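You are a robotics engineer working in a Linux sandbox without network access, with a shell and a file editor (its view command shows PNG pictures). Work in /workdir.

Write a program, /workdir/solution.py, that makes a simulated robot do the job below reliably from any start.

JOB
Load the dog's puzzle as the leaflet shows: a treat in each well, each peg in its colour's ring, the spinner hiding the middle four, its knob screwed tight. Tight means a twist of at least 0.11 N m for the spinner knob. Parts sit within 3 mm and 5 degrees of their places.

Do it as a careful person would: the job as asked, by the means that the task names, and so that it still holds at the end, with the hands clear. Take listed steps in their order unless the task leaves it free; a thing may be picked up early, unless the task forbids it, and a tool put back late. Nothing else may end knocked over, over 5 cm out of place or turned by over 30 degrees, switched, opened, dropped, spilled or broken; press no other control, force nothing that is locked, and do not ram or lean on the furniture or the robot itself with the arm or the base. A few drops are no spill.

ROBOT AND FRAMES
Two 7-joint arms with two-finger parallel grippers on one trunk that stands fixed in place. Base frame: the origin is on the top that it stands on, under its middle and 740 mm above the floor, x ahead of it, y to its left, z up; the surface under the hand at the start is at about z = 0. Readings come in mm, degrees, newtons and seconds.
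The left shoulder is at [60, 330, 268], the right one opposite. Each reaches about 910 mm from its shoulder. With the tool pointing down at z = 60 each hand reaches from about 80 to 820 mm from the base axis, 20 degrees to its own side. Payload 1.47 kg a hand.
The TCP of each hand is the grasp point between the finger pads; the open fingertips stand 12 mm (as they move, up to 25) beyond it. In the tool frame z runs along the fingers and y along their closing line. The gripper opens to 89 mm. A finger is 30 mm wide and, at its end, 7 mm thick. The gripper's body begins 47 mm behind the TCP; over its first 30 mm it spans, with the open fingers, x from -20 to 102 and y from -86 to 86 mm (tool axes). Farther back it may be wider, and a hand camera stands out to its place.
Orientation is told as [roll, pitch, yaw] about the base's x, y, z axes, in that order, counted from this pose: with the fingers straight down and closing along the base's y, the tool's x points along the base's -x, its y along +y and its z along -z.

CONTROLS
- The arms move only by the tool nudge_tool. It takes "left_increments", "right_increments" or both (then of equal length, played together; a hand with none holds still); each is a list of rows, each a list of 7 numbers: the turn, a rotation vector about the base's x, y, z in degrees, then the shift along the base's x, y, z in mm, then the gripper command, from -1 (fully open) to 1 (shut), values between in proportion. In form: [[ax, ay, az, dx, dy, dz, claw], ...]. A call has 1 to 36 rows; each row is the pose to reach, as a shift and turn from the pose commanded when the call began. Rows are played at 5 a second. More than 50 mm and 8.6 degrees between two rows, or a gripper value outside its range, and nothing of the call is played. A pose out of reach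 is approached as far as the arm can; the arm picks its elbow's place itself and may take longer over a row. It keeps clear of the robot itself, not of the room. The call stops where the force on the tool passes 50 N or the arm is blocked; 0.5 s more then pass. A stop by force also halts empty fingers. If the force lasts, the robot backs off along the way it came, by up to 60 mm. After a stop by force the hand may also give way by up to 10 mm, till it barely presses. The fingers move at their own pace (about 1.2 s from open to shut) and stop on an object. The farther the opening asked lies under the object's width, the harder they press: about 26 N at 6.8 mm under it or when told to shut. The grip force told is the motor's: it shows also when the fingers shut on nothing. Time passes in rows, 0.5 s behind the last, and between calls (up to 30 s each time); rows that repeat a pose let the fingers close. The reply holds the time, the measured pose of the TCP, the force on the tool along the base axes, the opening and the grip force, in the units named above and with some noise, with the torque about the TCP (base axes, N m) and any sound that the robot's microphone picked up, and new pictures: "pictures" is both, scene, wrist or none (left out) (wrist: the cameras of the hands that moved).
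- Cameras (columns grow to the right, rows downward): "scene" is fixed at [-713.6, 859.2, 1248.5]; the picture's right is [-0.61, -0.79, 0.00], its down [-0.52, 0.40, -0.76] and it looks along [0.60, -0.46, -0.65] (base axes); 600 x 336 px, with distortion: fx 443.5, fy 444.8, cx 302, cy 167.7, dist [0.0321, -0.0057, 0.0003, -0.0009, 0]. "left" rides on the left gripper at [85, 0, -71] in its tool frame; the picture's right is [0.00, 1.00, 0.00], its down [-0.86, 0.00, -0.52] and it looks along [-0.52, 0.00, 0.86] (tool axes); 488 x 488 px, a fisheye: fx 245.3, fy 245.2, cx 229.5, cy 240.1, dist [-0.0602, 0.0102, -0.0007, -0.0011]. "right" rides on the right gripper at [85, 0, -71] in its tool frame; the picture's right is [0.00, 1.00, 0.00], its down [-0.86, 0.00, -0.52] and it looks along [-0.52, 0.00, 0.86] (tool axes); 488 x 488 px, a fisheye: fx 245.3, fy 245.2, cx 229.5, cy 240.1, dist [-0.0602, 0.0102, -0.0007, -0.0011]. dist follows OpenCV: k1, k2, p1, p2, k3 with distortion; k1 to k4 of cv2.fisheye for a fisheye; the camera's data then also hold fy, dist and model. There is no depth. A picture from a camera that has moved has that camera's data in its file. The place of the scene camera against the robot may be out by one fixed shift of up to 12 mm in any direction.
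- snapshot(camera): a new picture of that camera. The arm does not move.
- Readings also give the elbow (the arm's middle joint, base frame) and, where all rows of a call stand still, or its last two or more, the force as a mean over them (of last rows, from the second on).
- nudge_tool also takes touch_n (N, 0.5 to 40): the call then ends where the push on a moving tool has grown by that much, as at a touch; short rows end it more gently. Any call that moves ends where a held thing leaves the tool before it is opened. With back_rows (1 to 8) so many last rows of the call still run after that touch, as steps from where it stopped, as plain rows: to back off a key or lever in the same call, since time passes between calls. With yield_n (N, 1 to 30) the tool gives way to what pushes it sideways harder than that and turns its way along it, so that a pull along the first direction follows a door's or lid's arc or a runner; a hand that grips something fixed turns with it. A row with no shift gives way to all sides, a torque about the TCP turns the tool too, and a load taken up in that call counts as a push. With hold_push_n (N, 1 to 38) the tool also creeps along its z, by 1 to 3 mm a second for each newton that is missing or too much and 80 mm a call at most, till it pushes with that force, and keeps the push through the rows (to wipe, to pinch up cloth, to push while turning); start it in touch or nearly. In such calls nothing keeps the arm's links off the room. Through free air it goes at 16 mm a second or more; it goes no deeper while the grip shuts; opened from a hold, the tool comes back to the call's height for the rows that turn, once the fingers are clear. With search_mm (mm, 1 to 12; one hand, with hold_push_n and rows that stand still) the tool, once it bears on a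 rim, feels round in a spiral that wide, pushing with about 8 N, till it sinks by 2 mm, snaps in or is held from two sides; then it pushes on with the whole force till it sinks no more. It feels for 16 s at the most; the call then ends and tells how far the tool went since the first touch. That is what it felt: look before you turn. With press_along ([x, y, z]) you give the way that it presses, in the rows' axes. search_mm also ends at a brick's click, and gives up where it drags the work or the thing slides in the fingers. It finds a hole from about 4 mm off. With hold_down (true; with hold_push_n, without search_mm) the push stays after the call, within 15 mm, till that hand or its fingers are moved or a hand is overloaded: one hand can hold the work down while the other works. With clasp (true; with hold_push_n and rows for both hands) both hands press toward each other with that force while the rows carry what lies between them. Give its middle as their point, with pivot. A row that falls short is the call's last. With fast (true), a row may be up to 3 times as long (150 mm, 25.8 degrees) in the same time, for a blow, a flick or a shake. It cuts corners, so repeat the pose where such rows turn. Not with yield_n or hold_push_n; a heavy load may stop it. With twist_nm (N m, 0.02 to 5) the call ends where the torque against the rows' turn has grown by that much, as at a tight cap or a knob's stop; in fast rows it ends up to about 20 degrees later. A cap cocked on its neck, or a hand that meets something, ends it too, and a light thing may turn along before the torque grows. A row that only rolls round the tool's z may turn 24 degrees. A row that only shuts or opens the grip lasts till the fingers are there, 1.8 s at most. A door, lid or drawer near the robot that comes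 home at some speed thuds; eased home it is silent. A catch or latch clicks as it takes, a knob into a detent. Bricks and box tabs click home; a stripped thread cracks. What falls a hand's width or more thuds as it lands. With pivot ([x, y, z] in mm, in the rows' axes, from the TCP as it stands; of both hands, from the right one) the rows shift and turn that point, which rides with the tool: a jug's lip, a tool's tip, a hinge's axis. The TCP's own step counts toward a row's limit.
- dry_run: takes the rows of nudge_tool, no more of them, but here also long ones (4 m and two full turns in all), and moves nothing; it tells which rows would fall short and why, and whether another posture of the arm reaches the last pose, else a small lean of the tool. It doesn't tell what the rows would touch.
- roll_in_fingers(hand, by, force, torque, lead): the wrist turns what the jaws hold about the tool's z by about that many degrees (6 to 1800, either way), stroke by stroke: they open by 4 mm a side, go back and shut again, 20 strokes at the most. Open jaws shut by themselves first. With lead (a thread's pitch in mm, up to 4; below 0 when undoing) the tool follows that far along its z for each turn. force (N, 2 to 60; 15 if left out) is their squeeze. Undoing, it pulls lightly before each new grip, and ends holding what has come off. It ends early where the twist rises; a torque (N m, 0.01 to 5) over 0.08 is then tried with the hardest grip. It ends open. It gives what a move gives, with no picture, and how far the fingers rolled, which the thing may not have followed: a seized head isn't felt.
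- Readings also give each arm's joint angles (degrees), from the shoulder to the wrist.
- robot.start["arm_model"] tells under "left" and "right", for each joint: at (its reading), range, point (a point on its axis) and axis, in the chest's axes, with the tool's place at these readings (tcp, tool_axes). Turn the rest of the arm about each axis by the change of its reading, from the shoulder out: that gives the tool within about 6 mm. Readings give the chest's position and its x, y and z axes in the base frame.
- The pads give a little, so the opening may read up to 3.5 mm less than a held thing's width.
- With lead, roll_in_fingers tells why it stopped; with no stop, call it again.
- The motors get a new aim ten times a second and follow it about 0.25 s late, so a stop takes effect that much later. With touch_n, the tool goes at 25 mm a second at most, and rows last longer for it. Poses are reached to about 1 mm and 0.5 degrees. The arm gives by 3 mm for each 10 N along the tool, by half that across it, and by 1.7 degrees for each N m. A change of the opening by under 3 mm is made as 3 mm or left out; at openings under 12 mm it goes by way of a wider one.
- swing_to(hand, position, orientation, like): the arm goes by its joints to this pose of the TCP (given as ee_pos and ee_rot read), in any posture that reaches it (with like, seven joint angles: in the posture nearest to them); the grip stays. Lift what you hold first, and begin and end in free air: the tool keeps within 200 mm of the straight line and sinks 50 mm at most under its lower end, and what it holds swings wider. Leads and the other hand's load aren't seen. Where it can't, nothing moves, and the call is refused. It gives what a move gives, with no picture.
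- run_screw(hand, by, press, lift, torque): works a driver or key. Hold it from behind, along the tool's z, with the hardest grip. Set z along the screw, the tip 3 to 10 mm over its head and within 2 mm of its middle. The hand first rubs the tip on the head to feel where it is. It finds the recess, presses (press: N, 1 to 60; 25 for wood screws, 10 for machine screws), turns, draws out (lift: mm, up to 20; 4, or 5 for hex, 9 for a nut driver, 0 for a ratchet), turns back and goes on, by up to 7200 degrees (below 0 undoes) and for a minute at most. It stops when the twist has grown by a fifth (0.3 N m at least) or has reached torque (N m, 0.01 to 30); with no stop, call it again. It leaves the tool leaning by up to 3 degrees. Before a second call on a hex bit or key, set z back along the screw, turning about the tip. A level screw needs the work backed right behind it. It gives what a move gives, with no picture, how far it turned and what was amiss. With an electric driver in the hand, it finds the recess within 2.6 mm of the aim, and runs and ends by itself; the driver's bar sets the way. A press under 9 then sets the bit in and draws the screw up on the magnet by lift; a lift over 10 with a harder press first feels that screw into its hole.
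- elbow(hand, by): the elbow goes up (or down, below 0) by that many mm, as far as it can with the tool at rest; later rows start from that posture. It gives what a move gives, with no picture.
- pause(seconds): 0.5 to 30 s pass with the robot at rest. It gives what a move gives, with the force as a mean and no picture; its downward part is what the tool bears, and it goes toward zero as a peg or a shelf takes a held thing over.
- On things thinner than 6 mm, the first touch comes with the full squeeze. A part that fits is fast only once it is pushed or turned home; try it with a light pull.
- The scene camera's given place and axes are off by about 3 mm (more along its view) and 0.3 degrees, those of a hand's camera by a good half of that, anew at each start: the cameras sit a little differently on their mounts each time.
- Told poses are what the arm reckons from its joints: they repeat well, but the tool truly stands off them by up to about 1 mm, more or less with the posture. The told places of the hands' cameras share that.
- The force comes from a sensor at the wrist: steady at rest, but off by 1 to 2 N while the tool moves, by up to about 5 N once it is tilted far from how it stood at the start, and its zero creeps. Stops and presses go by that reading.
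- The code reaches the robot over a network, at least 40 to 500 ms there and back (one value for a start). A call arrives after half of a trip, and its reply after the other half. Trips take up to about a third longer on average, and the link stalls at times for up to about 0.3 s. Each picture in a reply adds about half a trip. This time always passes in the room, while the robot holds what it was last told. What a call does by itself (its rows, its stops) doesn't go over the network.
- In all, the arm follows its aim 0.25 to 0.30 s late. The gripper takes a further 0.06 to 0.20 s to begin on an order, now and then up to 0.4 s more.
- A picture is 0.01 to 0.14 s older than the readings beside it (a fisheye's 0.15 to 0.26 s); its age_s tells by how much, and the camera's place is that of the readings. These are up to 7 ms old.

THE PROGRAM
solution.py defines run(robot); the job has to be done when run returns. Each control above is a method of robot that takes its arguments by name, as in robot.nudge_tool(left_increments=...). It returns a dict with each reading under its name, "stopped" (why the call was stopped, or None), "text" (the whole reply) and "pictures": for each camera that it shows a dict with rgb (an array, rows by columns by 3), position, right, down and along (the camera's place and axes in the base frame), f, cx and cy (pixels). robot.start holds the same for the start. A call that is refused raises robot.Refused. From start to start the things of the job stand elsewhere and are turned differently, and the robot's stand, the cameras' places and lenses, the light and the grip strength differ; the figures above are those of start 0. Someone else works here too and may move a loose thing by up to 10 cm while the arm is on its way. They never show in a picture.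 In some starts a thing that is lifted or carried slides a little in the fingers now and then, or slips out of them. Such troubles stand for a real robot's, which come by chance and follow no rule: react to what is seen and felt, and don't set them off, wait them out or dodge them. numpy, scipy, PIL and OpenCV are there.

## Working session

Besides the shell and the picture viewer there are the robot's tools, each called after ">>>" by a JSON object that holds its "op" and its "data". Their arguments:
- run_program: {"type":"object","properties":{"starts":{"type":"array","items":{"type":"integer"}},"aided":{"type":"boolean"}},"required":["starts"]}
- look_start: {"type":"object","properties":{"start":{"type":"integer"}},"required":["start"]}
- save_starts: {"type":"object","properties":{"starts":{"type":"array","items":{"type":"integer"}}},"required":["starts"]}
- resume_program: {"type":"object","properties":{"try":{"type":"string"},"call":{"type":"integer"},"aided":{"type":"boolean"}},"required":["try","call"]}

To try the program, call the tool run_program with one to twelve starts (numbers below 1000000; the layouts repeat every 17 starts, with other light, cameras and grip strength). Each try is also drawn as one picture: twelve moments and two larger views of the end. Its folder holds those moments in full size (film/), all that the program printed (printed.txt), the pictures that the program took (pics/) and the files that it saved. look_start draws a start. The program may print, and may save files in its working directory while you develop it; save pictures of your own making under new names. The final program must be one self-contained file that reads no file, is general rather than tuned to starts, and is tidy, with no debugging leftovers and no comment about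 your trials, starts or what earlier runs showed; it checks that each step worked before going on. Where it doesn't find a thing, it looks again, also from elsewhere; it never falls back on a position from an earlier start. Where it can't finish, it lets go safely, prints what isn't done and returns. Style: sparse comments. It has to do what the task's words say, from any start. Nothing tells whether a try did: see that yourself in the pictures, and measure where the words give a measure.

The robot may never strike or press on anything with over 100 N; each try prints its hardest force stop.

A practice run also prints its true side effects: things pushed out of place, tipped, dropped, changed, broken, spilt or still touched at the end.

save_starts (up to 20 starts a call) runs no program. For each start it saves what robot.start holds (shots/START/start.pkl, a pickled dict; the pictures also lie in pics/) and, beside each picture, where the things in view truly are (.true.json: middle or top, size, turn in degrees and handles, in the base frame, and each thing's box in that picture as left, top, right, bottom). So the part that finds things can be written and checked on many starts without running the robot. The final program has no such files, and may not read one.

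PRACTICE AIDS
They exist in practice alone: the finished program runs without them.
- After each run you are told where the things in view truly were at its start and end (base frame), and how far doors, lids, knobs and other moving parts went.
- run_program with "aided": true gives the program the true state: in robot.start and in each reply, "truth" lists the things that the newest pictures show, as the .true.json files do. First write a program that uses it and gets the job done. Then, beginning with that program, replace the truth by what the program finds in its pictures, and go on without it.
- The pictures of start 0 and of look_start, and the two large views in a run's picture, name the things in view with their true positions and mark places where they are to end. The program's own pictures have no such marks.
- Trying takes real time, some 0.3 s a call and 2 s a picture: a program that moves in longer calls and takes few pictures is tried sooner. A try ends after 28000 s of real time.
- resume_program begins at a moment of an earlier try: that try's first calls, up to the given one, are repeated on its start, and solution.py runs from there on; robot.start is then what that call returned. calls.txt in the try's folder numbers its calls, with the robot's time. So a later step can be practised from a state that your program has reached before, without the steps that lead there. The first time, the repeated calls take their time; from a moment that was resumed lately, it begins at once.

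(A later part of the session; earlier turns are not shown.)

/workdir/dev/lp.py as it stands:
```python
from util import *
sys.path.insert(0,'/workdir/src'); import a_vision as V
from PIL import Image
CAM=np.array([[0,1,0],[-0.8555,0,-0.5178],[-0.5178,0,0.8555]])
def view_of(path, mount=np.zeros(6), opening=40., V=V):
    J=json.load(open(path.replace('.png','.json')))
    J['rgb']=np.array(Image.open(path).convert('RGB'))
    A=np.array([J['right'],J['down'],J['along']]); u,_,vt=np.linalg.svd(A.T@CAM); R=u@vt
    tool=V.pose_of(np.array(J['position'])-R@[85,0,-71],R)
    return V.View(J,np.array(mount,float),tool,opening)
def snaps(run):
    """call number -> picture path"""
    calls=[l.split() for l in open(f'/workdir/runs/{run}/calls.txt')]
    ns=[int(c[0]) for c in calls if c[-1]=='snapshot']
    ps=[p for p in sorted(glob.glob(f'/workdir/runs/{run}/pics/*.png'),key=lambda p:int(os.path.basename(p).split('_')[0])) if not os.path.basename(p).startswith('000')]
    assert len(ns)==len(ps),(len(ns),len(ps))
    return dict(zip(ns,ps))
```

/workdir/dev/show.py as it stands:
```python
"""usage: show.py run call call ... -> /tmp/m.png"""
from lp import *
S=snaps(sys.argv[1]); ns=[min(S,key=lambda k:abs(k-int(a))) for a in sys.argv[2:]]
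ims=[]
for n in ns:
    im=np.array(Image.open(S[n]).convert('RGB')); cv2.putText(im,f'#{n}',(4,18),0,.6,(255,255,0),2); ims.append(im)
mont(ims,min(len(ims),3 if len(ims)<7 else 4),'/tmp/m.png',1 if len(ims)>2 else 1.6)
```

```bash
cd /workdir; sed -n '/^#54 /,/^#63 /p' runs/020_start3/log.txt | cut -c1-200; sed -n '/^#392 /,/^#401 /p' runs/020_start3/log.txt | cut -c1-260;  sed -n '/^#453 /,/^#480 /p' runs/020_start3/log.txt | cut -c1-240; python3 dev/show.py 020_start3 57 59 61 395 398 458
```

```text
#54 t89.2 l grip<_align<bring<put_on  p[205.2, -79.4, 140.3] r[-0.1, 0.0, -110.7] F[0.2, 0.1, 0.0] T-0.01 w0.0/17.4 J3=24.9 
Retrying: HARNESS let spinner go, air-board at [205. -79.]
Retrying: it is not in the fingers
#55 t91.0 l grip<let_go<recover  p[205.2, -79.4, 140.3] r[-0.1, 0.0, -110.7] F[0.3, 0.1, 0.0] T-0.01 w14.0/0.0 J3=24.9 
#56 t92.8 l travel<look_round<examine<_examine<recover  p[205.7, -79.9, 145.5] r[0.2, -0.1, -115.3] F[0.3, 0.0, 0.0] T-0.01 w88.8/0.1 J3=25.0 
   fit refine board [269.35 -76.6    0.11] yaw 15.7 lean 0.1 d[ 0.27 -0.23  0.11] m0.78
#58 t98.0 l travel<look_round<examine<_examine<recover  p[205.0, -79.9, 144.5] r[0.1, 0.2, 124.5] F[0.3, 0.0, 0.0] T0.0 w88.8/0.1 J3=25.5 
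   fit refine board [269.22 -76.65   0.04] yaw 15.8 lean 0.0 d[-0.05 -0.02  0.04] m0.77
#60 t103.6 l travel<look_round<examine<_examine<recover  p[205.5, -80.0, 144.8] r[0.0, 0.3, 4.6] F[0.2, -0.1, -0.1] T-0.01 w88.8/0.1 J3=26.0 
   fit refine board [269.28 -77.     0.11] yaw 15.8 lean 0.0 d[ 0.09 -0.35  0.11] m0.78
   stray spinner from [198.93 -78.94   9.  ] mid [205.9  -79.11  28.82] lean 28 low -10.9 m0.32
Retrying: EXAMINED spinner stray None truth [([206, -80, 50], 0)]
#62 t111.1 l travel<survey<find<pick<fetch  p[329.7, 330.5, 259.9] r[0.0, 0.2, 20.1] F[0.3, 0.0, -0.1] T0.0 w88.8/0.0 J3=-16.2 
   fit refine board [266.38 -73.57  -0.02] yaw 15.7 lean 0.0 d[-2.89  3.45 -0.02] m1.00
#64 t113.4 l travel<park<use<survey<find  p[320.7, 450.3, 259.8] r[0.0, 0.1, 44.9] F[0.3, -0.1, 0.1] T-0.01 w88.8/0.1 J3=-25.7 
#65 t115.9 r travel<survey<find<pick<fetch  p[329.5, -329.3, 260.4] r[0.0, -0.1, -19.8] F[0.0, 0.0, 0.1] T-0.01 w54.8/0.0 J3=-29.8 
   fit refine board [272.25 -76.22  -1.07] yaw 15.7 lean 0.1 d[ 5.87 -2.65 -1.07] m0.82
#67 t118.2 r travel<park<use<survey<find  p[319.8, -450.8, 259.9] r[-0.2, 0.0, -45.0] F[0.1, 0.1, 0.4] T-0.01 w54.8/0.1 J3=-37.6 
#68 t121.5 l travel<survey<find<pick<fetch  p[330.2, 109.6, 260.0] r[0.1, 0.1, 0.2] F[0.5, 0.1, 0.0] T-0.01 w88.8/0.0 J3=0.4 
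   fit refine board [268.7  -76.13  -0.54] yaw 15.7 lean 0.0 d[-3.59  0.08 -0.54] m0.79
#70 t125.3 l travel<park<use<survey<find  p[319.7, 450.7, 260.0] r[0.0, 0.0, 44.9] F[0.4, -0.2, -0.1] T0.0 w88.8/0.0 J3=-25.9 
#71 t128.4 r travel<survey<find<pick<fetch  p[329.9, -109.8, 259.7] r[-0.1, -0.2, -0.2] F[0.0, 0.0, 0.1] T-0.01 w54.8/0.2 J3=-18.4 
   fit refine board [270.55 -75.16  -1.64] yaw 15.6 lean 0.0 d[ 1.83  0.98 -1.64] m0.80
#73 t132.0 r travel<park<use<survey<find  p[319.5, -450.7, 260.5] r[-0.1, 0.2, -44.5] F[-0.2, 0.1, 0.1] T-0.01 w54.8/0.0 J3=-37.9 
#74 t133.5 l travel<survey<find<pick<fetch  p[299.5, 519.8, 260.0] r[-0.1, -0.3, 58.3] F[0.5, -0.1, -0.1] T-0.01 w88.8/0.1 J3=-31.0 
   fit refine board [270.55 -75.17   0.  ] yaw 15.6 lean 0.0 d[0. 0. 0.] m0.00
#76 t135.7 l travel<park<use<survey<find  p[320.4, 449.5, 259.6] r[0.2, -0.1, 44.8] F[0.3, 0.0, 0.0] T0.0 w88.8/0.0 J3=-25.1 
#77 t137.4 r travel<survey<find<pick<fetch  p[299.8, -519.9, 260.1] r[0.0, 0.3, -58.5] F[0.1, 0.1, 0.2] T-0.01 w54.8/0.0 J3=-43.2 
   fit refine board [270.55 -75.17   0.  ] yaw 15.6 lean 0.0 d[0. 0. 0.] m0.00
#79 t139.7 r travel<park<use<survey<find  p[320.4, -449.3, 260.2] r[0.1, -0.2, -44.9] F[-0.1, 0.1, 0.3] T-0.01 w54.8/0.0 J3=-37.8 
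#80 t142.9 l travel<survey<find<pick<fetch  p[240.2, 59.4, 259.7] r[0.2, 0.2, -0.1] F[0.4, 0.1, 0.0] T-0.01 w88.8/0.0 J3=11.8 
   fit refine board [269.27 -76.44  -0.52] yaw 15.7 lean 0.0 d[-1.28 -1.27 -0.52] m0.79
#82 t147.2 l travel<park<use<survey<find  p[319.8, 450.7, 260.3] r[-0.1, 0.0, 44.9] F[0.4, -0.1, 0.1] T0.0 w88.8/0.1 J3=-25.8 
#83 t150.7 r travel<survey<find<pick<fetch  p[239.9, -60.0, 259.6] r[0.0, -0.2, 0.0] F[0.2, -0.2, 0.3] T-0.01 w54.8/0.1 J3=-5.2 
   fit refine board [270.51 -76.39  -1.56] yaw 15.6 lean 0.1 d[ 1.25  0.07 -1.56] m0.79
#85 t154.7 r travel<park<use<survey<find  p[320.1, -450.9, 260.0] r[0.1, -0.1, -44.7] F[0.1, 0.1, 0.3] T0.0 w54.8/0.1 J3=-37.9 
#86 t156.3 l travel<survey<find<pick<fetch  p[429.9, 399.5, 260.3] r[0.1, -0.3, 30.7] F[0.3, -0.1, -0.1] T0.0 w88.8/0.0 J3=-27.7 
   fit refine board [270.55 -76.38   0.  ] yaw 15.6 lean 0.0 d[0. 0. 0.] m0.00
#88 t158.5 l travel<park<use<survey<find  p[319.9, 449.8, 259.7] r[0.1, -0.1, 44.7] F[0.5, -0.1, 0.0] T0.0 w88.8/0.2 J3=-25.2 
#89 t160.3 r travel<survey<find<pick<fetch  p[431.3, -399.8, 259.8] r[0.1, 0.1, -30.5] F[0.0, -0.1, 0.1] T-0.01 w54.8/0.1 J3=-48.2 
   fit refine board [272.04 -76.82  -0.02] yaw 15.8 lean 0.0 d[ 1.49 -0.45 -0.02] m1.00
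#91 t164.1 r travel<calibrate<look_round<examine<_examine  p[296.1, -72.3, 190.4] r[0.0, -0.1, 9.9] F[0.1, -0.1, 0.2] T-0.01 w54.8/0.1 J3=-22.2 
   fit refine board [270.56 -75.92  -2.1 ] yaw 15.6 lean 0.0 d[-1.48  0.9  -2.1 ] m0.75
#93 t167.5 r travel<calibrate<look_round<examine<_examine  p[286.6, -95.2, 145.0] r[0.1, 0.1, -49.7] F[-0.1, -0.1, 0.4] T0.0 w54.8/0.0 J3=-14.5 
   fit refine board [271.06 -75.87  -1.86] yaw 15.7 lean 0.0 d[ 0.5   0.05 -1.86] m0.76
#95 t171.3 r travel<calibrate<look_round<examine<_examine  p[259.1, -97.5, 144.9] r[0.1, 0.1, -119.5] F[0.2, -0.1, 0.3] T-0.01 w54.8/0.0 J3=-0.9 
   fit refine board [270.83 -76.36  -2.04] yaw 15.7 lean 0.1 d[-0.24 -0.48 -2.04] m0.81
#97 t175.5 r travel<calibrate<look_round<examine<_examine  p[246.3, -72.2, 145.1] r[-0.1, 0.2, 170.2] F[0.0, -0.1, 0.2] T0.0 w54.8/0.1 J3=15.5 
   fit refine board [270.56 -76.73  -2.08] yaw 15.7 lean 0.1 d[-0.29 -0.34 -2.08] m0.79
   calibrate (array([-0.7 ,  0.93, -1.94, -0.04,  0.06,  0.06]), np.float64(0.7495029821073559))
#99 t180.3 r travel<look_round<examine<_examine<find  p[320.5, -0.3, 144.7] r[0.1, -0.2, 96.5] F[0.0, -0.1, 0.5] T0.0 w88.8/0.0 J3=26.4 
   fit refine board [269.98 -75.95   0.09] yaw 15.7 lean 0.0 d[-0.52  0.83  0.09] m0.78
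#101 t185.8 r travel<look_round<examine<_examine<find  p[319.9, 0.3, 145.0] r[0.0, 0.0, -143.0] F[0.0, 0.1, 0.3] T0.0 w88.8/0.0 J3=23.0 
   fit refine board [269.88 -75.55   0.19] yaw 15.5 lean 0.0 d[-0.08  0.42  0.19] m0.82
#103 t191.1 r travel<look_round<examine<_examine<find  p[320.1, 0.3, 145.4] r[0.1, 0.1, -23.2] F[0.1, 0.1, 0.2] T-0.01 w88.8/0.0 J3=19.6 
   fit refine board [269.79 -75.82   0.06] yaw 15.6 lean 0.0 d[-0.11 -0.25  0.06] m0.75
   stray spinner from [208.64 -76.    24.5 ] mid [206.75 -78.08  49.53] lean 0 low 35.4 m0.93
Retrying: EXAMINED spinner stray (array([206.7, -78.1,  49.5]), 0) truth [([206, -80, 50], 0)]
#106 t197.2 r travel<approach<hover_over<pick<fetch  p[206.6, -78.2, 145.0] r[-0.1, 0.2, -22.7] F[0.1, -0.1, 0.5] T-0.01 w54.8/0.0 J3=18.0 
#108 t198.7 r move<pick<fetch<bring<put_on  p[206.7, -78.4, 100.5] r[-0.3, 0.2, -22.7] F[0.0, -0.3, 0.5] T0.0 w54.8/0.1 J3=19.5 
#109 t199.6 r move<pick<fetch<bring<put_on {'touch_n': 6} p[206.7, -78.5, 100.4] r[-0.2, 0.2, -22.7] F[-0.1, -0.2, 0.6] T0.0 w54.8/0.0 J3=19.5 
   fit pick spinner [207.07 -79.06  35.78] yaw -0.3 lean 0.0 d[ 0.36 -0.92  0.  ] m0.69
#111 t202.8 r pick<fetch<bring<put_on {'touch_n': 5} p[207.4, -78.7, 70.0] r[-0.2, -0.1, -22.7] F[0.0, 0.0, 0.5] T0.0 w44.8/0.1 J3=20.8 
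#112 t204.7 r grip<pick<fetch<bring<put_on  p[207.2, -78.8, 70.1] r[0.2, -0.1, -22.8] F[0.0, 0.4, 1.2] T-0.01 w29.6/20.7 J3=20.7 
   fit see_held spinner [207.07 -77.67  35.78] yaw -0.4 lean 0.0 d[-0.54  0.94  0.  ] m0.68
#114 t206.3 r move<rise<pick<fetch<bring  p[206.7, -79.5, 145.3] r[0.1, -0.2, -22.8] F[-0.3, 0.1, -0.6] T0.0 w29.6/20.8 J3=17.5 
#116 t208.1 r travel<approach<bring<put_on  p[270.4, -76.8, 145.0] r[0.2, -0.3, -7.0] F[-0.3, -0.2, -0.1] T-0.01 w29.6/20.6 J3=10.2 
   fit see_held spinner [270.06 -75.99 111.19] yaw 15.5 lean 0.2 d[-0.   -0.23  0.51] m0.87
   fit see_held spinner [270.06 -75.99 111.18] yaw 15.5 lean 0.2 d[-0.   -0.23  4.5 ] m0.87
   fit see_held spinner [270.06 -76.   111.01] yaw 15.4 lean 0.2 d[-0.   -0.24  8.33] m0.69
   fit see_held spinner [269.91 -75.99 111.31] yaw 15.5 lean 0.2 d[-0.15 -0.02  0.12] m0.86
   fit refine board [270.02 -76.3    0.26] yaw 15.7 lean 0.0 d[ 0.24 -0.49  0.26] m0.98
#118 t209.8 r align<_align<bring<put_on  p[270.4, -76.8, 116.6] r[0.0, -0.1, -6.5] F[0.0, -0.1, -0.1] T0.0 w29.6/20.3 J3=10.4 
   fit see_held spinner [269.94 -75.91  83.31] yaw 15.8 lean 0.2 d[0.   0.19 0.52] m0.81
   fit see_held spinner [269.94 -75.9   83.29] yaw 15.8 lean 0.2 d[0.   0.19 4.5 ] m0.82
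   fit see_held spinner [269.9  -76.29  80.3 ] yaw 14.6 lean 0.2 d[ 0.   -0.2   5.52] m0.29
   fit see_held spinner [270.28 -75.9   82.96] yaw 15.9 lean 0.2 d[ 0.34  0.05 -0.33] m0.88
   fit refine board [270.65 -76.     0.21] yaw 15.6 lean 0.0 d[0.62 0.3  0.21] m0.95
#120 t212.8 r lower<insert<put_on {'touch_n': 4} p[270.7, -77.1, 97.0] r[-0.1, -0.1, -6.5] F[-0.1, 0.1, -0.3] T-0.01 w29.6/20.8 J3=10.6 stopped in row 10 (right hand): the force on the tool changed by
#121 t213.9 r move<insert<put_on  p[270.9, -76.6, 115.0] r[0.0, -0.1, -6.6] F[-0.4, 0.0, -0.4] T-0.01 w29.6/21.1 J3=10.3 
#122 t215.0 r align<_align<insert<put_on  p[270.9, -76.5, 114.5] r[0.0, -0.1, -7.1] F[-0.2, -0.1, -0.1] T-0.01 w29.6/20.8 J3=10.4 
   fit see_held spinner [270.45 -75.6   81.45] yaw 15.2 lean 0.2 d[0.   0.   0.26] m0.75
   fit see_held spinner [270.45 -75.6   81.45] yaw 15.2 lean 0.2 d[ 0.   -0.01  4.26] m0.75
   fit see_held spinner [270.4  -76.07  79.5 ] yaw 14.2 lean 0.2 d[ 0.   -0.48  6.31] m0.40
   fit see_held spinner [271.04 -75.54  80.89] yaw 15.3 lean 0.2 d[ 0.57  0.13 -0.55] m0.86
   fit refine board [270.79 -76.     0.17] yaw 15.6 lean 0.0 d[ 0.14 -0.    0.17] m0.93
#124 t217.9 r lower<insert<put_on {'touch_n': 4} p[271.2, -77.2, 97.2] r[-0.1, -0.1, -7.0] F[-0.9, -0.1, 0.6] T0.0 w29.6/20.7 J3=10.6 stopped in row 9 (right hand): the force on the tool changed by as
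#125 t222.0 r insert<put_on<_work {'hold_push_n': 8, 'search_mm': 3, 'press_along': [0, 0, -1]} p[270.1, -77.4, 70.1] r[0.3, -0.3, -6.7] F[-0.6, -0.4, 1.7] T-0.04 w29.6/21.2 J3=10.9 stopped in row 3 (
#126 t223.3 r grip<let_go<put_on  p[270.2, -77.3, 70.0] r[0.3, -0.3, -6.7] F[-0.1, -0.1, 0.7] T-0.01 w43.2/0.0 J3=10.9 
#127 t224.6 r move<rise<let_go<put_on  p[269.7, -78.0, 144.3] r[0.1, -0.4, -6.7] F[0.0, 0.1, 0.1] T-0.01 w43.2/0.1 J3=9.8 
   fit refine board [271.15 -75.71   0.79] yaw 15.6 lean 0.0 d[0.36 0.3  0.79] m1.00
   fit measure spinner [271.15 -75.91  36.79] yaw 15.4 lean 0.2 d[ 0.01 -0.21  0.79] m0.70
   fit measure spinner [271.21 -75.88  36.74] yaw 15.4 lean 0.2 d[ 0.07 -0.19  0.74] m0.68
   fit measure spinner [271.14 -75.85  40.25] yaw 37.5 lean 0.0 d[-0.   -0.16  4.25] m0.10
   fit measure spinner [271.14 -75.7   36.  ] yaw 60.6 lean 0.0 d[0. 0. 0.] m0.00
   fit measure spinner [271.27 -75.77  43.1 ] yaw 82.2 lean 0.0 d[ 0.13 -0.07  7.1 ] m0.10
   fit measure spinner [271.19 -75.74  44.16] yaw 88.6 lean 0.0 d[ 0.05 -0.04  8.16] m0.09
#130 t229.4 r travel<approach<hover_over<pick<fetch  p[462.5, -324.9, 144.9] r[-0.1, 0.3, -82.6] F[-0.2, 0.0, 0.5] T-0.01 w56.0/0.0 J3=-9.1 
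#132 t231.0 r move<pick<fetch<bring<put_knob  p[465.0, -326.0, 90.3] r[0.1, 0.0, -91.0] F[0.1, 0.1, 0.7] T-0.01 w56.0/0.0 J3=-8.9 
#133 t233.3 r move<pick<fetch<bring<put_knob {'touch_n': 6} p[465.3, -326.3, 52.4] r[0.0, 0.0, -91.5] F[0.1, 0.0, 0.3] T-0.01 w56.0/0.0 J3=-8.5 
   fit pick knob [ 465.59 -326.51    0.  ] yaw 20.1 lean 0.0 d[ 0.48  0.16 -0.  ] m0.88
#135 t235.4 r pick<fetch<bring<put_knob {'touch_n': 5} p[466.1, -326.2, 28.8] r[0.1, 0.0, -92.3] F[-0.2, 0.2, 0.4] T-0.01 w46.0/0.1 J3=-8.0 
#136 t237.2 r grip<pick<fetch<bring<put_knob  p[466.0, -326.2, 29.0] r[0.1, 0.0, -92.3] F[-0.2, 0.2, 0.5] T0.0 w31.6/21.3 J3=-8.0 
   fit see_held knob [ 466.66 -326.82    0.  ] yaw 20.0 lean 0.0 d[0.27 0.65 0.  ] m0.93
#138 t239.2 r move<rise<pick<fetch<bring  p[465.0, -326.7, 145.1] r[0.1, 0.0, -92.3] F[0.1, -0.2, 0.0] T-0.01 w31.6/21.3 J3=-8.3 
#140 t243.5 r travel<approach<bring<put_knob  p[270.5, -76.4, 144.5] r[-0.2, 0.0, 10.3] F[-0.2, 0.0, 0.2] T0.0 w31.6/20.6 J3=6.4 
   fit see_held knob [271.02 -75.93 117.17] yaw 122.2 lean 0.3 d[ 0.   -0.16  1.67] m0.86
   fit see_held knob [270.99 -75.77 111.5 ] yaw 122.6 lean 0.3 d[0. 0. 0.] m0.00
   fit see_held knob [270.99 -75.77 107.5 ] yaw 122.6 lean 0.3 d[0. 0. 0.] m0.00
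   fit see_held knob [272.61 -75.68 115.75] yaw 121.8 lean 0.3 d[ 1.61 -0.04 -1.42] m0.98
   fit refine board [270.49 -76.21   0.15] yaw 15.7 lean 0.0 d[-0.65 -0.51  0.15] m1.00
#143 t246.4 r travel<approach<_align<bring<put_knob  p[312.8, 106.0, 144.4] r[-0.1, 0.1, 19.6] F[-0.4, -0.2, 0.0] T0.0 w31.6/21.4 J3=12.3 
#144 t247.3 r move<_align<bring<put_knob {'touch_n': 4} p[313.4, 106.5, 140.4] r[-0.1, 0.2, 19.6] F[-0.1, 0.0, 0.1] T-0.01 w31.6/20.6 J3=12.3 
#145 t249.2 r grip<_align<bring<put_knob  p[313.3, 106.4, 140.4] r[-0.1, 0.1, 20.1] F[-0.2, 0.0, 0.2] T-0.01 w50.0/0.1 J3=12.4  heard: thud
#146 t251.3 r grip<_align<bring<put_knob  p[314.1, 106.0, 140.1] r[0.1, -0.1, 20.1] F[-0.2, -0.1, 0.4] T-0.01 w0.0/17.0 J3=12.3 
Retrying: HARNESS let knob go, air-table at [314. 107.]
Retrying: it is not in the fingers
#147 t253.0 r grip<let_go<recover  p[314.1, 106.0, 140.1] r[0.1, -0.1, 20.1] F[-0.2, 0.1, 0.4] T0.0 w14.0/0.1 J3=12.3 
#148 t254.3 r travel<look_round<examine<_examine<recover  p[313.8, 106.0, 145.0] r[0.1, -0.1, 14.7] F[-0.2, 0.2, 0.2] T-0.01 w79.2/0.0 J3=12.0 
   fit refine board [269.23 -75.74   0.2 ] yaw 15.6 lean 0.0 d[-1.25  0.47  0.2 ] m1.00
#150 t259.5 r travel<look_round<examine<_examine<recover  p[313.7, 106.0, 144.5] r[-0.1, 0.0, -105.2] F[-0.3, 0.1, 0.3] T-0.01 w88.8/0.0 J3=3.2 
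   fit refine board [269.02 -75.27   0.12] yaw 15.6 lean 0.0 d[-0.19  0.45  0.12] m1.00
#152 t264.9 r travel<look_round<examine<_examine<recover  p[313.6, 106.0, 144.9] r[-0.2, -0.2, 134.9] F[-0.1, 0.0, 0.4] T-0.01 w88.8/0.1 J3=-10.3 
   fit refine board [269.08 -75.73  -0.04] yaw 15.8 lean 0.1 d[ 0.07 -0.47 -0.04] m1.00
   fit examine knob [315.32 107.61   0.  ] yaw 37.1 lean 0.0 d[ 0.05 -0.12  0.  ] m0.85
Retrying: EXAMINED knob stray None truth [([315, 107, 10], 0)]
#155 t267.9 r travel<approach<hover_over<pick<fetch  p[315.1, 107.9, 144.7] r[-0.1, -0.2, 149.5] F[-0.4, 0.1, 0.4] T-0.01 w56.8/0.1 J3=-8.6 
#157 t269.5 r move<pick<fetch<bring<put_knob  p[315.2, 108.0, 90.9] r[0.0, -0.2, 150.3] F[0.1, 0.1, 0.8] T0.0 w56.8/0.1 J3=-7.6 
#158 t271.8 r move<pick<fetch<bring<put_knob {'touch_n': 6} p[315.5, 106.7, 52.8] r[0.1, 0.1, 150.6] F[0.1, 0.1, 0.5] T0.0 w56.8/0.0 J3=-7.1 
   fit pick knob [315.3  106.97   0.  ] yaw -6.8 lean 0.0 d[-0.34 -0.25  0.  ] m0.87
#160 t274.0 r pick<fetch<bring<put_knob {'touch_n': 5} p[314.7, 106.9, 28.1] r[0.1, 0.1, 150.6] F[-0.3, -0.2, 0.6] T-0.01 w46.0/0.1 J3=-6.6 
#161 t275.9 r grip<pick<fetch<bring<put_knob  p[314.7, 107.0, 28.4] r[0.1, 0.1, 150.6] F[-0.1, 0.0, 1.1] T0.0 w31.6/20.7 J3=-6.6 
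   fit see_held knob [315.29 107.18   0.  ] yaw -6.7 lean 0.0 d[ 0.12 -0.48 -0.  ] m0.87
#163 t277.9 r move<rise<pick<fetch<bring  p[315.1, 106.4, 144.7] r[0.1, 0.1, 150.6] F[-0.4, 0.0, -0.1] T-0.01 w31.6/20.7 J3=-7.2 
#164 dry right hand would fall short: row 23, 24, 25, 26, 27 (row 23: the arm would meet the robot's body; short by 1.0 mm and 38.0 degrees; another posture of the arm reaches the last pose)
< truncated lines 136-716 >
... -75.14  -0.62] yaw 15.7 lean 0.1 d[-0.11  0.59 -0.62] m0.99
   fit examine yellow [291.78 104.    -0.  ] yaw 0.0 lean 0.0 d[ 0.18 -0.31 -0.  ] m0.80
Retrying: EXAMINED yellow stray None truth [([292, 103, 26], 0)]
#503 t989.5 l raise_elbow<approach<hover_over<pick<fetch<bring {'by': 300} p[280.0, 99.8, 144.7] r[0.0, 0.3, -121.4] F[-0.1, -0.1, 0.1] T-0.02 w88.8/0.0 J3=21.7  left hand out of reach, approached as far as the arm can: row 1
#505 t991.6 l travel<approach<hover_over<pick<fetch  p[291.8, 104.9, 144.9] r[0.0, -0.2, -124.2] F[-0.3, -0.1, 0.2] T-0.01 w54.8/0.1 J3=20.0 
#507 t993.0 l move<pick<fetch<bring<put_on  p[291.6, 104.5, 90.4] r[-0.1, -0.2, -124.1] F[-0.5, -0.1, 0.0] T-0.02 w54.8/0.0 J3=22.3 
#508 t994.0 l move<pick<fetch<bring<put_on {'touch_n': 6} p[291.6, 103.9, 87.5] r[0.0, -0.2, -124.2] F[-0.3, 0.0, 0.2] T-0.02 w54.8/0.0 J3=22.5 
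   fit pick yellow [291.52 102.98   0.  ] yaw 0.0 lean 0.0 d[ 0.07 -0.69  0.  ] m0.98
#510 t996.5 l pick<fetch<bring<put_on<put_peg {'touch_n': 5} p[291.2, 102.8, 52.1] r[0.0, -0.3, -124.2] F[0.0, 0.1, 0.3] T-0.02 w44.8/0.1 J3=24.0 
#511 t998.5 l grip<pick<fetch<bring<put_on  p[291.2, 102.7, 51.9] r[0.0, -0.3, -124.2] F[-0.3, 0.0, 0.6] T-0.02 w28.8/21.2 J3=23.9 
   fit see_held yellow [290.93 103.32   0.  ] yaw 0.0 lean 0.0 d[ 0.04 -0.58  0.  ] m0.94
#513 t1000.2 l move<rise<pick<fetch<bring  p[290.5, 103.6, 144.9] r[0.0, -0.2, -124.2] F[-0.1, -0.1, -0.2] T-0.01 w28.8/20.7 J3=21.0 
#514 dry left hand would fall short: row 27, 28, 29, 30 (row 27: the arm would meet the robot's body; short by 1.0 mm and 56.0 degrees; another posture of the arm reaches the last pose)
#516 t1007.1 l travel<approach<bring<put_on<put_peg  p[362.9, 5.5, 145.0] r[0.2, -0.3, 63.2] F[-0.3, 0.0, -0.3] T-0.02 w28.8/21.3 J3=11.3 
   fit see_held yellow [362.72   5.19  92.03] yaw -172.6 lean 0.2 d[-0.    0.42 -1.07] m0.71
   fit see_held yellow [362.72   5.18  92.01] yaw -172.6 lean 0.2 d[-0.    0.41  2.91] m0.71
   fit see_held yellow [362.72   5.19  91.98] yaw -172.6 lean 0.2 d[-0.    0.42  6.88] m0.71
   fit see_held yellow [362.25   4.47  93.74] yaw -172.6 lean 0.2 d[-0.85  0.09  1.71] m0.71
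   fit refine board [268.95 -76.2    0.04] yaw 15.8 lean 0.0 d[ 0.68 -1.06  0.04] m1.00
#518 t1008.9 l align<_align<bring<put_on<put_peg  p[363.7, 5.4, 94.7] r[-0.1, -0.4, 63.2] F[-0.2, -0.1, 0.0] T-0.01 w28.8/21.2 J3=11.3 
   fit see_held yellow [363.63   5.13  41.49] yaw -172.6 lean 0.1 d[-0.    0.19 -0.25] m0.65
   fit see_held yellow [363.63   5.13  41.45] yaw -172.6 lean 0.1 d[-0.    0.19  3.72] m0.65
   fit see_held yellow [363.63   5.13  41.43] yaw -172.6 lean 0.1 d[-0.   0.2  7.7] m0.65
   fit see_held yellow [363.03   4.1   43.91] yaw -172.6 lean 0.1 d[-1.19  0.07  2.42] m0.64
   fit refine board [268.76 -76.4    0.11] yaw 15.7 lean 0.0 d[-0.2  -0.19  0.11] m1.00
#520 t1011.9 l lower<insert<put_on<put_peg {'touch_n': 4} p[364.0, 4.2, 78.1] r[-0.1, -0.3, 63.2] F[-0.1, -0.1, 0.5] T-0.01 w28.8/20.8 J3=11.3 stopped in row 8 (left hand): the force on the tool changed by as much as was asked; the c
#521 t1013.2 l grip<let_go<put_on<put_peg  p[364.0, 4.3, 78.0] r[-0.1, -0.3, 63.2] F[-0.3, -0.1, 0.3] T-0.01 w42.8/0.1 J3=11.3 
#522 t1014.6 l move<rise<let_go<put_on<put_peg  p[363.6, 4.4, 145.5] r[-0.1, -0.2, 63.2] F[-0.1, -0.2, 0.4] T-0.02 w42.8/0.0 J3=12.0 
   fit refine board [268.7  -76.04  -0.24] yaw 15.7 lean 0.0 d[-0.05  0.36 -0.24] m1.00
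   fit measure yellow [363.62   4.65  25.1 ] yaw 15.7 lean 0.2 d[ 0.23  0.02 -0.9 ] m0.55
#524 t1018.7 l travel<park<use<approach<hover_over  p[319.8, 450.5, 260.1] r[0.1, 0.2, 44.9] F[0.0, -0.2, 0.3] T-0.02 w54.8/0.0 J3=-28.2 
#526 t1021.6 r travel<approach<hover_over<pick<fetch  p[442.0, -257.6, 145.2] r[0.1, -29.6, -30.0] F[0.4, 1.0, -0.2] T-0.07 w54.0/0.0 J3=-42.8 
#528 t1023.0 r move<pick<fetch<bring<put_on  p[446.1, -258.3, 91.4] r[0.1, -29.7, -30.1] F[0.3, 1.2, -0.1] T-0.08 w54.0/0.1 J3=-48.6 
#529 t1023.9 r move<pick<fetch<bring<put_on {'touch_n': 6} p[446.1, -258.4, 91.6] r[0.2, -30.0, -29.7] F[0.1, 1.2, -0.2] T-0.08 w54.0/0.1 J3=-48.4 
   fit pick red [ 450.64 -261.16    0.  ] yaw 0.0 lean 0.0 d[ 0.11 -0.14 -0.  ] m1.00
#531 t1026.7 r pick<fetch<bring<put_on<put_peg {'touch_n': 5} p[446.0, -258.4, 50.2] r[0.1, -30.0, -29.7] F[0.3, 1.1, -0.2] T-0.08 w44.8/0.1 J3=-49.2 
#532 t1028.4 r grip<pick<fetch<bring<put_on  p[445.9, -258.5, 50.0] r[0.2, -30.0, -29.8] F[0.3, 1.0, 0.1] T-0.08 w28.8/21.0 J3=-49.2 
   fit see_held red [ 451.56 -260.41   -0.  ] yaw -0.0 lean 0.0 d[0.43 1.12 0.  ] m0.97
#534 t1030.3 r move<rise<pick<fetch<bring  p[445.8, -258.6, 145.1] r[0.2, -30.0, -29.8] F[0.1, 1.2, -0.5] T-0.08 w28.8/21.1 J3=-44.5 
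#536 t1035.4 r travel<approach<bring<put_on<put_peg  p[151.1, -53.3, 145.2] r[-0.2, -30.1, -157.3] F[-0.4, 0.3, -0.7] T0.03 w28.8/21.2 J3=-19.9 
   fit see_held red [145.82 -56.1   94.45] yaw -127.7 lean 0.4 d[-0.   -0.29 -0.75] m0.70
   fit see_held red [145.81 -56.1   94.36] yaw -127.7 lean 0.4 d[-0.   -0.29  3.16] m0.66
   fit see_held red [145.83 -56.15  87.06] yaw -127.7 lean 0.4 d[-0.   -0.24 -0.14] m0.11
   fit see_held red [146.96 -55.13  95.18] yaw -127.7 lean 0.4 d[-1.43 -0.46  0.73] m0.95
   fit refine board [270.82 -77.39   0.36] yaw 15.7 lean 0.0 d[ 2.09 -1.34  0.36] m1.00
#539 t1041.4 r travel<approach<_align<bring<put_on  p[437.5, -233.8, 145.1] r[-0.4, 55.3, -60.1] F[-0.6, 0.2, -1.5] T-0.06 w28.8/21.1 J3=-107.6 
#540 t1046.5 r move<_align<bring<put_on<put_peg {'touch_n': 4} p[438.0, -233.7, 35.0] r[0.1, 54.8, -59.6] F[-0.5, 0.2, -1.0] T-0.05 w28.8/21.4 J3=-121.2 
#541 t1048.4 r grip<_align<bring<put_on<put_peg  p[438.0, -233.7, 34.8] r[0.1, 54.8, -59.7] F[-0.6, 0.4, -0.7] T-0.05 w49.6/0.0 J3=-121.3 
#542 t1050.3 r move<rise<_align<bring<put_on  p[438.0, -234.4, 145.3] r[0.1, 54.7, -59.7] F[-0.7, 0.1, -0.8] T-0.08 w49.6/0.1 J3=-107.8 
#543 t1052.4 r grip<_align<bring<put_on<put_peg  p[438.0, -234.4, 145.1] r[0.1, 54.8, -59.7] F[-0.6, 0.2, -0.9] T-0.07 w0.0/15.3 J3=-107.8 
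Retrying: HARNESS let red go, side-table at [ 417. -198.]
Retrying: it is not in the fingers
#544 t1054.1 r grip<let_go<recover  p[438.0, -234.4, 145.0] r[0.1, 54.8, -59.7] F[-0.6, 0.2, -0.8] T-0.06 w14.0/0.1 J3=-107.8 
#545 t1055.6 r raise_elbow<look_round<examine<_examine<recover {'by': 300} p[437.6, -234.1, 145.0] r[0.2, 54.8, -59.7] F[-0.7, 0.2, -0.7] T-0.06 w14.0/0.0 J3=-142.1  right hand out of reach, approached as far as the arm can: row 1
#546 t1058.3 r travel<look_round<examine<_examine<recover  p[438.4, -233.8, 145.2] r[-0.3, 0.0, -45.7] F[-0.1, 0.5, -0.3] T0.01 w88.8/0.1 J3=-133.4 
   fit refine board [271.68 -75.19   0.11] yaw 15.7 lean 0.0 d[0.87 2.19 0.11] m1.00
#548 t1063.3 r travel<look_round<examine<_examine<recover  p[438.1, -234.0, 145.4] r[-0.4, 0.0, -165.7] F[0.2, 0.7, -0.3] T0.0 w88.8/0.0 J3=-115.2 
   fit refine board [271.41 -75.05   0.16] yaw 15.6 lean 0.0 d[-0.26  0.14  0.16] m1.00
#550 t1068.3 r travel<look_round<examine<_examine<recover  p[438.6, -234.4, 144.8] r[-0.2, 0.3, 74.2] F[0.1, 0.7, -0.2] T0.01 w88.8/0.0 J3=-103.5 
   fit refine board [271.65 -75.45   0.36] yaw 15.7 lean 0.0 d[ 0.23 -0.38  0.36] m0.94
   stray red from [ 427.33 -215.68   20.  ] mid [ 430.58 -221.01   19.45] lean 104 low -0.2 m0.98
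Retrying: EXAMINED red stray (array([ 430.6, -221. ,   19.4]), 104) truth [([430, -222, 19], 104), ([393, -96, 52], 0)]
#552 t1071.2 r raise_elbow<approach<hover_over<pick<fetch<bring {'by': 300} p[438.7, -234.2, 145.0] r[-0.2, 0.3, 74.3] F[0.2, 0.9, -0.4] T0.0 w88.8/0.0 J3=-135.1  right hand out of reach, approached as far as the arm can: row 1
#554 t1074.3 r travel<approach<hover_over<pick<fetch  p[440.9, -242.4, 144.7] r[0.0, -30.3, 117.4] F[-0.2, 0.3, -0.5] T0.0 w54.0/0.0 J3=-142.6 
#556 t1075.7 r move<pick<fetch<bring<put_on  p[441.8, -241.8, 90.0] r[0.1, -30.4, 117.3] F[-0.1, 0.2, -0.3] T-0.01 w54.0/0.0 J3=-140.5 
#557 t1077.2 r move<pick<fetch<bring<put_on {'touch_n': 6} p[441.2, -241.8, 71.7] r[0.1, -30.3, 117.3] F[-0.3, 0.4, -0.3] T0.0 w54.0/0.1 J3=-140.4 
   fit pick red [ 418.82 -199.17   25.73] yaw 44.5 lean 104.3 d[-0.32 -0.07  0.  ] m0.98
#559 t1080.7 r pick<fetch<bring<put_on<put_peg {'touch_n': 5} p[441.3, -242.4, 30.6] r[0.1, -30.3, 117.8] F[-0.2, 0.3, -0.2] T0.01 w44.8/0.0 J3=-143.6 
#560 t1082.4 r grip<pick<fetch<bring<put_on  p[441.2, -242.2, 30.4] r[-0.3, -29.9, 118.0] F[0.0, 0.2, 0.0] T0.0 w28.8/21.1 J3=-143.3 
   fit see_held red [ 417.53 -196.97   25.73] yaw 44.5 lean 104.3 d[2.55 0.08 0.  ] m0.66
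#562 t1084.4 r move<rise<pick<fetch<bring  p[440.5, -241.4, 144.8] r[0.4, -30.0, 117.5] F[-0.1, 0.3, -1.1] T0.0 w28.8/20.4 J3=-135.9 
#563 t1085.5 r raise_elbow<approach<set_down<fetch<bring<put_on {'by': 300} p[440.8, -241.6, 144.6] r[0.3, -29.9, 117.5] F[0.1, 0.2, -0.7] T0.01 w28.8/20.9 J3=-136.0  right hand out of reach, approached as far as the arm can: row 1
#565 t1089.2 r travel<approach<set_down<fetch<bring  p[440.3, -240.3, 145.2] r[0.3, 55.0, 93.7] F[-0.8, 1.7, -0.7] T0.09 w28.8/20.9 J3=-70.9 
   fit see_held red [ 440.64 -240.4    95.88] yaw -46.3 lean 19.4 d[ 0.   -0.3   1.94] m1.00
   fit see_held red [ 440.64 -240.4    95.81] yaw -46.3 lean 19.4 d[ 0.   -0.3   5.88] m1.00
   fit see_held red [ 440.64 -240.4    95.77] yaw -46.3 lean 19.4 d[ 0.   -0.3   9.83] m1.00
   fit see_held red [ 440.62 -239.98   96.96] yaw -46.3 lean 19.4 d[ 0.42 -0.01  1.09] m1.00
#567 t1094.2 r move<set_down<fetch<bring<put_on {'touch_n': 3} p[440.1, -240.9, 55.6] r[0.3, 55.0, 93.7] F[-1.1, 1.7, 1.2] T0.11 w28.8/21.1 J3=-58.6 stopped in row 20 (right hand): the force on the tool changed by as much as was asked; the
#568 t1095.5 r grip<let_go<set_down<fetch<bring  p[440.0, -240.9, 55.6] r[0.2, 55.0, 93.7] F[-1.0, 1.7, 0.0] T0.11 w42.0/0.0 J3=-58.6 
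#569 t1097.0 r move<rise<let_go<set_down<fetch  p[439.6, -240.5, 144.6] r[-0.7, 55.0, 93.1] F[-0.7, 1.2, -0.3] T0.07 w42.0/0.1 J3=-71.1 
#570 t1098.3 r raise_elbow<look_round<examine<_examine<set_down<fetch {'by': 300} p[439.8, -240.3, 144.7] r[-0.7, 55.1, 93.0] F[-0.7, 1.4, -0.2] T0.08 w42.0/0.1 J3=-48.4  right hand out of reach, approached as far as the arm can: row 1
#571 t1101.0 r travel<look_round<examine<_examine<set_down  p[439.9, -240.3, 145.3] r[0.2, -0.1, 73.1] F[0.1, 0.6, -0.4] T0.0 w88.8/0.0 J3=-57.5 
   fit refine board [271.65 -75.58   0.07] yaw 15.7 lean 0.0 d[-0.01 -0.11  0.07] m0.92
#573 t1106.0 r travel<look_round<examine<_examine<set_down  p[439.7, -240.0, 144.7] r[0.1, -0.1, -166.6] F[0.2, 0.8, -0.1] T0.0 w88.8/0.1 J3=-74.6 
   fit refine board [271.87 -74.8    0.15] yaw 15.6 lean 0.0 d[0.24 0.79 0.15] m1.00
#575 t1111.2 r travel<look_round<examine<_examine<set_down  p[440.4, -240.1, 145.4] r[0.3, 0.1, -46.7] F[0.0, 0.6, 0.0] T0.0 w88.8/0.1 J3=-76.1 
   fit refine board [272.04 -75.21   0.07] yaw 15.7 lean 0.0 d[ 0.16 -0.4   0.07] m1.00
   fit examine red [ 439.48 -236.41    0.  ] yaw -0.0 lean 0.0 d[-0.22  0.25  0.  ] m0.96
Retrying: EXAMINED red stray None truth [([439, -237, 26], 0), ([393, -96, 52], 0)]
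#577 t1113.8 r raise_elbow<approach<hover_over<pick<fetch<bring {'by': 300} p[440.0, -239.8, 145.0] r[0.2, 0.2, -46.8] F[0.0, 0.6, -0.1] T0.0 w88.8/0.1 J3=-28.1  right hand out of reach, approached as far as the arm can: row 1
#579 t1115.4 r travel<approach<hover_over<pick<fetch  p[439.5, -236.9, 144.9] r[0.1, -0.4, -46.0] F[0.1, 0.6, 0.0] T0.01 w54.0/0.1 J3=-27.7 
#581 t1116.8 r move<pick<fetch<bring<put_on  p[439.5, -236.8, 90.2] r[-0.2, -0.3, -46.0] F[0.2, 0.6, 0.2] T0.0 w54.0/0.1 J3=-28.4 
#582 t1117.6 r move<pick<fetch<bring<put_on {'touch_n': 6} p[439.4, -236.8, 88.0] r[-0.2, -0.3, -46.0] F[0.0, 0.7, 0.1] T0.0 w54.0/0.1 J3=-28.4 
   fit pick red [ 439.5  -236.39    0.  ] yaw -0.0 lean 0.0 d[0.19 0.16 0.  ] m0.98
#584 t1120.3 r pick<fetch<bring<put_on<put_peg {'touch_n': 5} p[439.2, -236.4, 51.4] r[-0.2, -0.3, -46.0] F[0.3, 0.5, 0.1] T0.0 w44.8/0.0 J3=-27.3 
#585 t1122.2 r grip<pick<fetch<bring<put_on  p[439.3, -236.3, 51.8] r[0.2, -0.2, -46.1] F[0.0, 0.5, 0.7] T0.0 w29.6/20.6 J3=-27.2 
   fit see_held red [ 440.16 -235.49   -0.  ] yaw -0.0 lean 0.0 d[-0.2   1.15 -0.  ] m0.70
#587 t1124.1 r move<rise<pick<fetch<bring  p[439.5, -236.4, 145.4] r[0.2, -0.2, -46.1] F[0.3, 0.7, -0.5] T0.0 w29.6/20.5 J3=-26.4 
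#589 t1129.6 r travel<approach<bring<put_on<put_peg  p[149.5, -55.1, 145.0] r[0.0, -0.2, 172.1] F[0.0, 0.7, -0.4] T0.0 w29.2/20.9 J3=33.5 
   fit see_held red [149.52 -54.89  92.65] yaw -141.8 lean 0.2 d[-0.   -1.21 -0.55] m0.56
   fit see_held red [149.51 -54.99  92.11] yaw -141.8 lean 0.2 d[-0.   -1.11  2.92] m0.46
   fit see_held red [149.53 -54.81  91.11] yaw -141.8 lean 0.2 d[ 0.   -1.3   5.91] m0.46
   fit see_held red [150.97 -54.52  93.87] yaw -141.8 lean 0.2 d[-1.38 -0.57  1.23] m0.88
   fit refine board [270.45 -76.88  -0.01] yaw 15.7 lean 0.0 d[-1.59 -1.67 -0.01] m1.00
#591 t1131.4 r align<_align<bring<put_on<put_peg  p[146.7, -58.5, 92.7] r[0.0, -0.2, 172.1] F[0.2, 0.7, -0.2] T0.0 w29.2/20.7 J3=37.8 
   fit see_held red [148.16 -57.98  41.5 ] yaw -141.8 lean 0.2 d[ 0.    0.06 -0.07] m0.96
   fit see_held red [148.16 -57.98  41.5 ] yaw -141.8 lean 0.2 d[0.   0.05 3.92] m0.96
   fit see_held red [148.16 -57.98  41.49] yaw -141.8 lean 0.2 d[0.   0.06 7.91] m0.96
   fit see_held red [147.88 -57.94  41.2 ] yaw -141.8 lean 0.2 d[ 0.28  0.   -0.3 ] m0.96
   fit refine board [270.35 -77.16   0.11] yaw 15.6 lean 0.0 d[-0.09 -0.28  0.11] m1.00
#593 t1134.2 r lower<insert<put_on<put_peg {'touch_n': 4} p[146.5, -57.5, 77.7] r[0.1, -0.2, 172.1] F[0.0, 0.4, 0.5] T0.0 w29.2/20.9 J3=39.4 stopped in row 8 (right hand): the force on the tool changed by as much as was asked; the 
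#594 t1135.5 r grip<let_go<put_on<put_peg  p[146.5, -57.4, 77.7] r[0.1, -0.2, 172.1] F[0.0, 0.7, 0.0] T0.0 w42.8/0.0 J3=39.5 
#595 t1136.8 r move<rise<let_go<put_on<put_peg  p[146.0, -58.3, 145.0] r[-0.3, 0.0, 172.0] F[0.0, 0.8, -0.1] T-0.01 w42.8/0.1 J3=33.5 
   fit refine board [270.32 -76.91  -0.19] yaw 15.7 lean 0.0 d[-0.03  0.26 -0.19] m1.00
   fit measure red [147.38 -57.12  25.87] yaw 15.7 lean 0.1 d[-0.07  0.3  -0.13] m0.50
#598 t1139.0 r travel<approach<overlook<square_spinner  p[270.3, -77.2, 145.1] r[-0.2, 0.2, 150.0] F[0.1, 0.9, 0.0] T0.0 w42.8/0.1 J3=29.7 
   fit refine board [270.18 -76.05   0.11] yaw 15.7 lean 0.0 d[-0.12  0.87  0.11] m1.00
   fit measure spinner [270.72 -76.28  35.73] yaw 15.6 lean 0.2 d[ 0.56 -0.21 -0.27] m0.92
   fit measure spinner [270.72 -76.28  35.73] yaw 15.6 lean 0.2 d[ 0.56 -0.21 -0.27] m0.91
   fit measure spinner [270.17 -76.12  34.95] yaw 39.4 lean 0.0 d[ 0.01 -0.05 -1.05] m0.07
   fit measure spinner [270.16 -76.07  36.  ] yaw 60.7 lean 0.0 d[0. 0. 0.] m0.00
   fit measure spinner [270.17 -76.01  34.8 ] yaw 82.7 lean 0.0 d[ 0.    0.05 -1.2 ] m0.07
   fit measure spinner [270.73 -76.27  35.73] yaw 105.5 lean 0.2 d[ 0.57 -0.21 -0.27] m0.91
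#600 t1145.8 r travel<park<withdraw  p[319.8, -450.6, 260.1] r[-0.1, 0.1, -44.7] F[0.0, 0.8, -0.1] T0.0 w42.8/0.0 J3=-42.2 
The puzzle is loaded.
```

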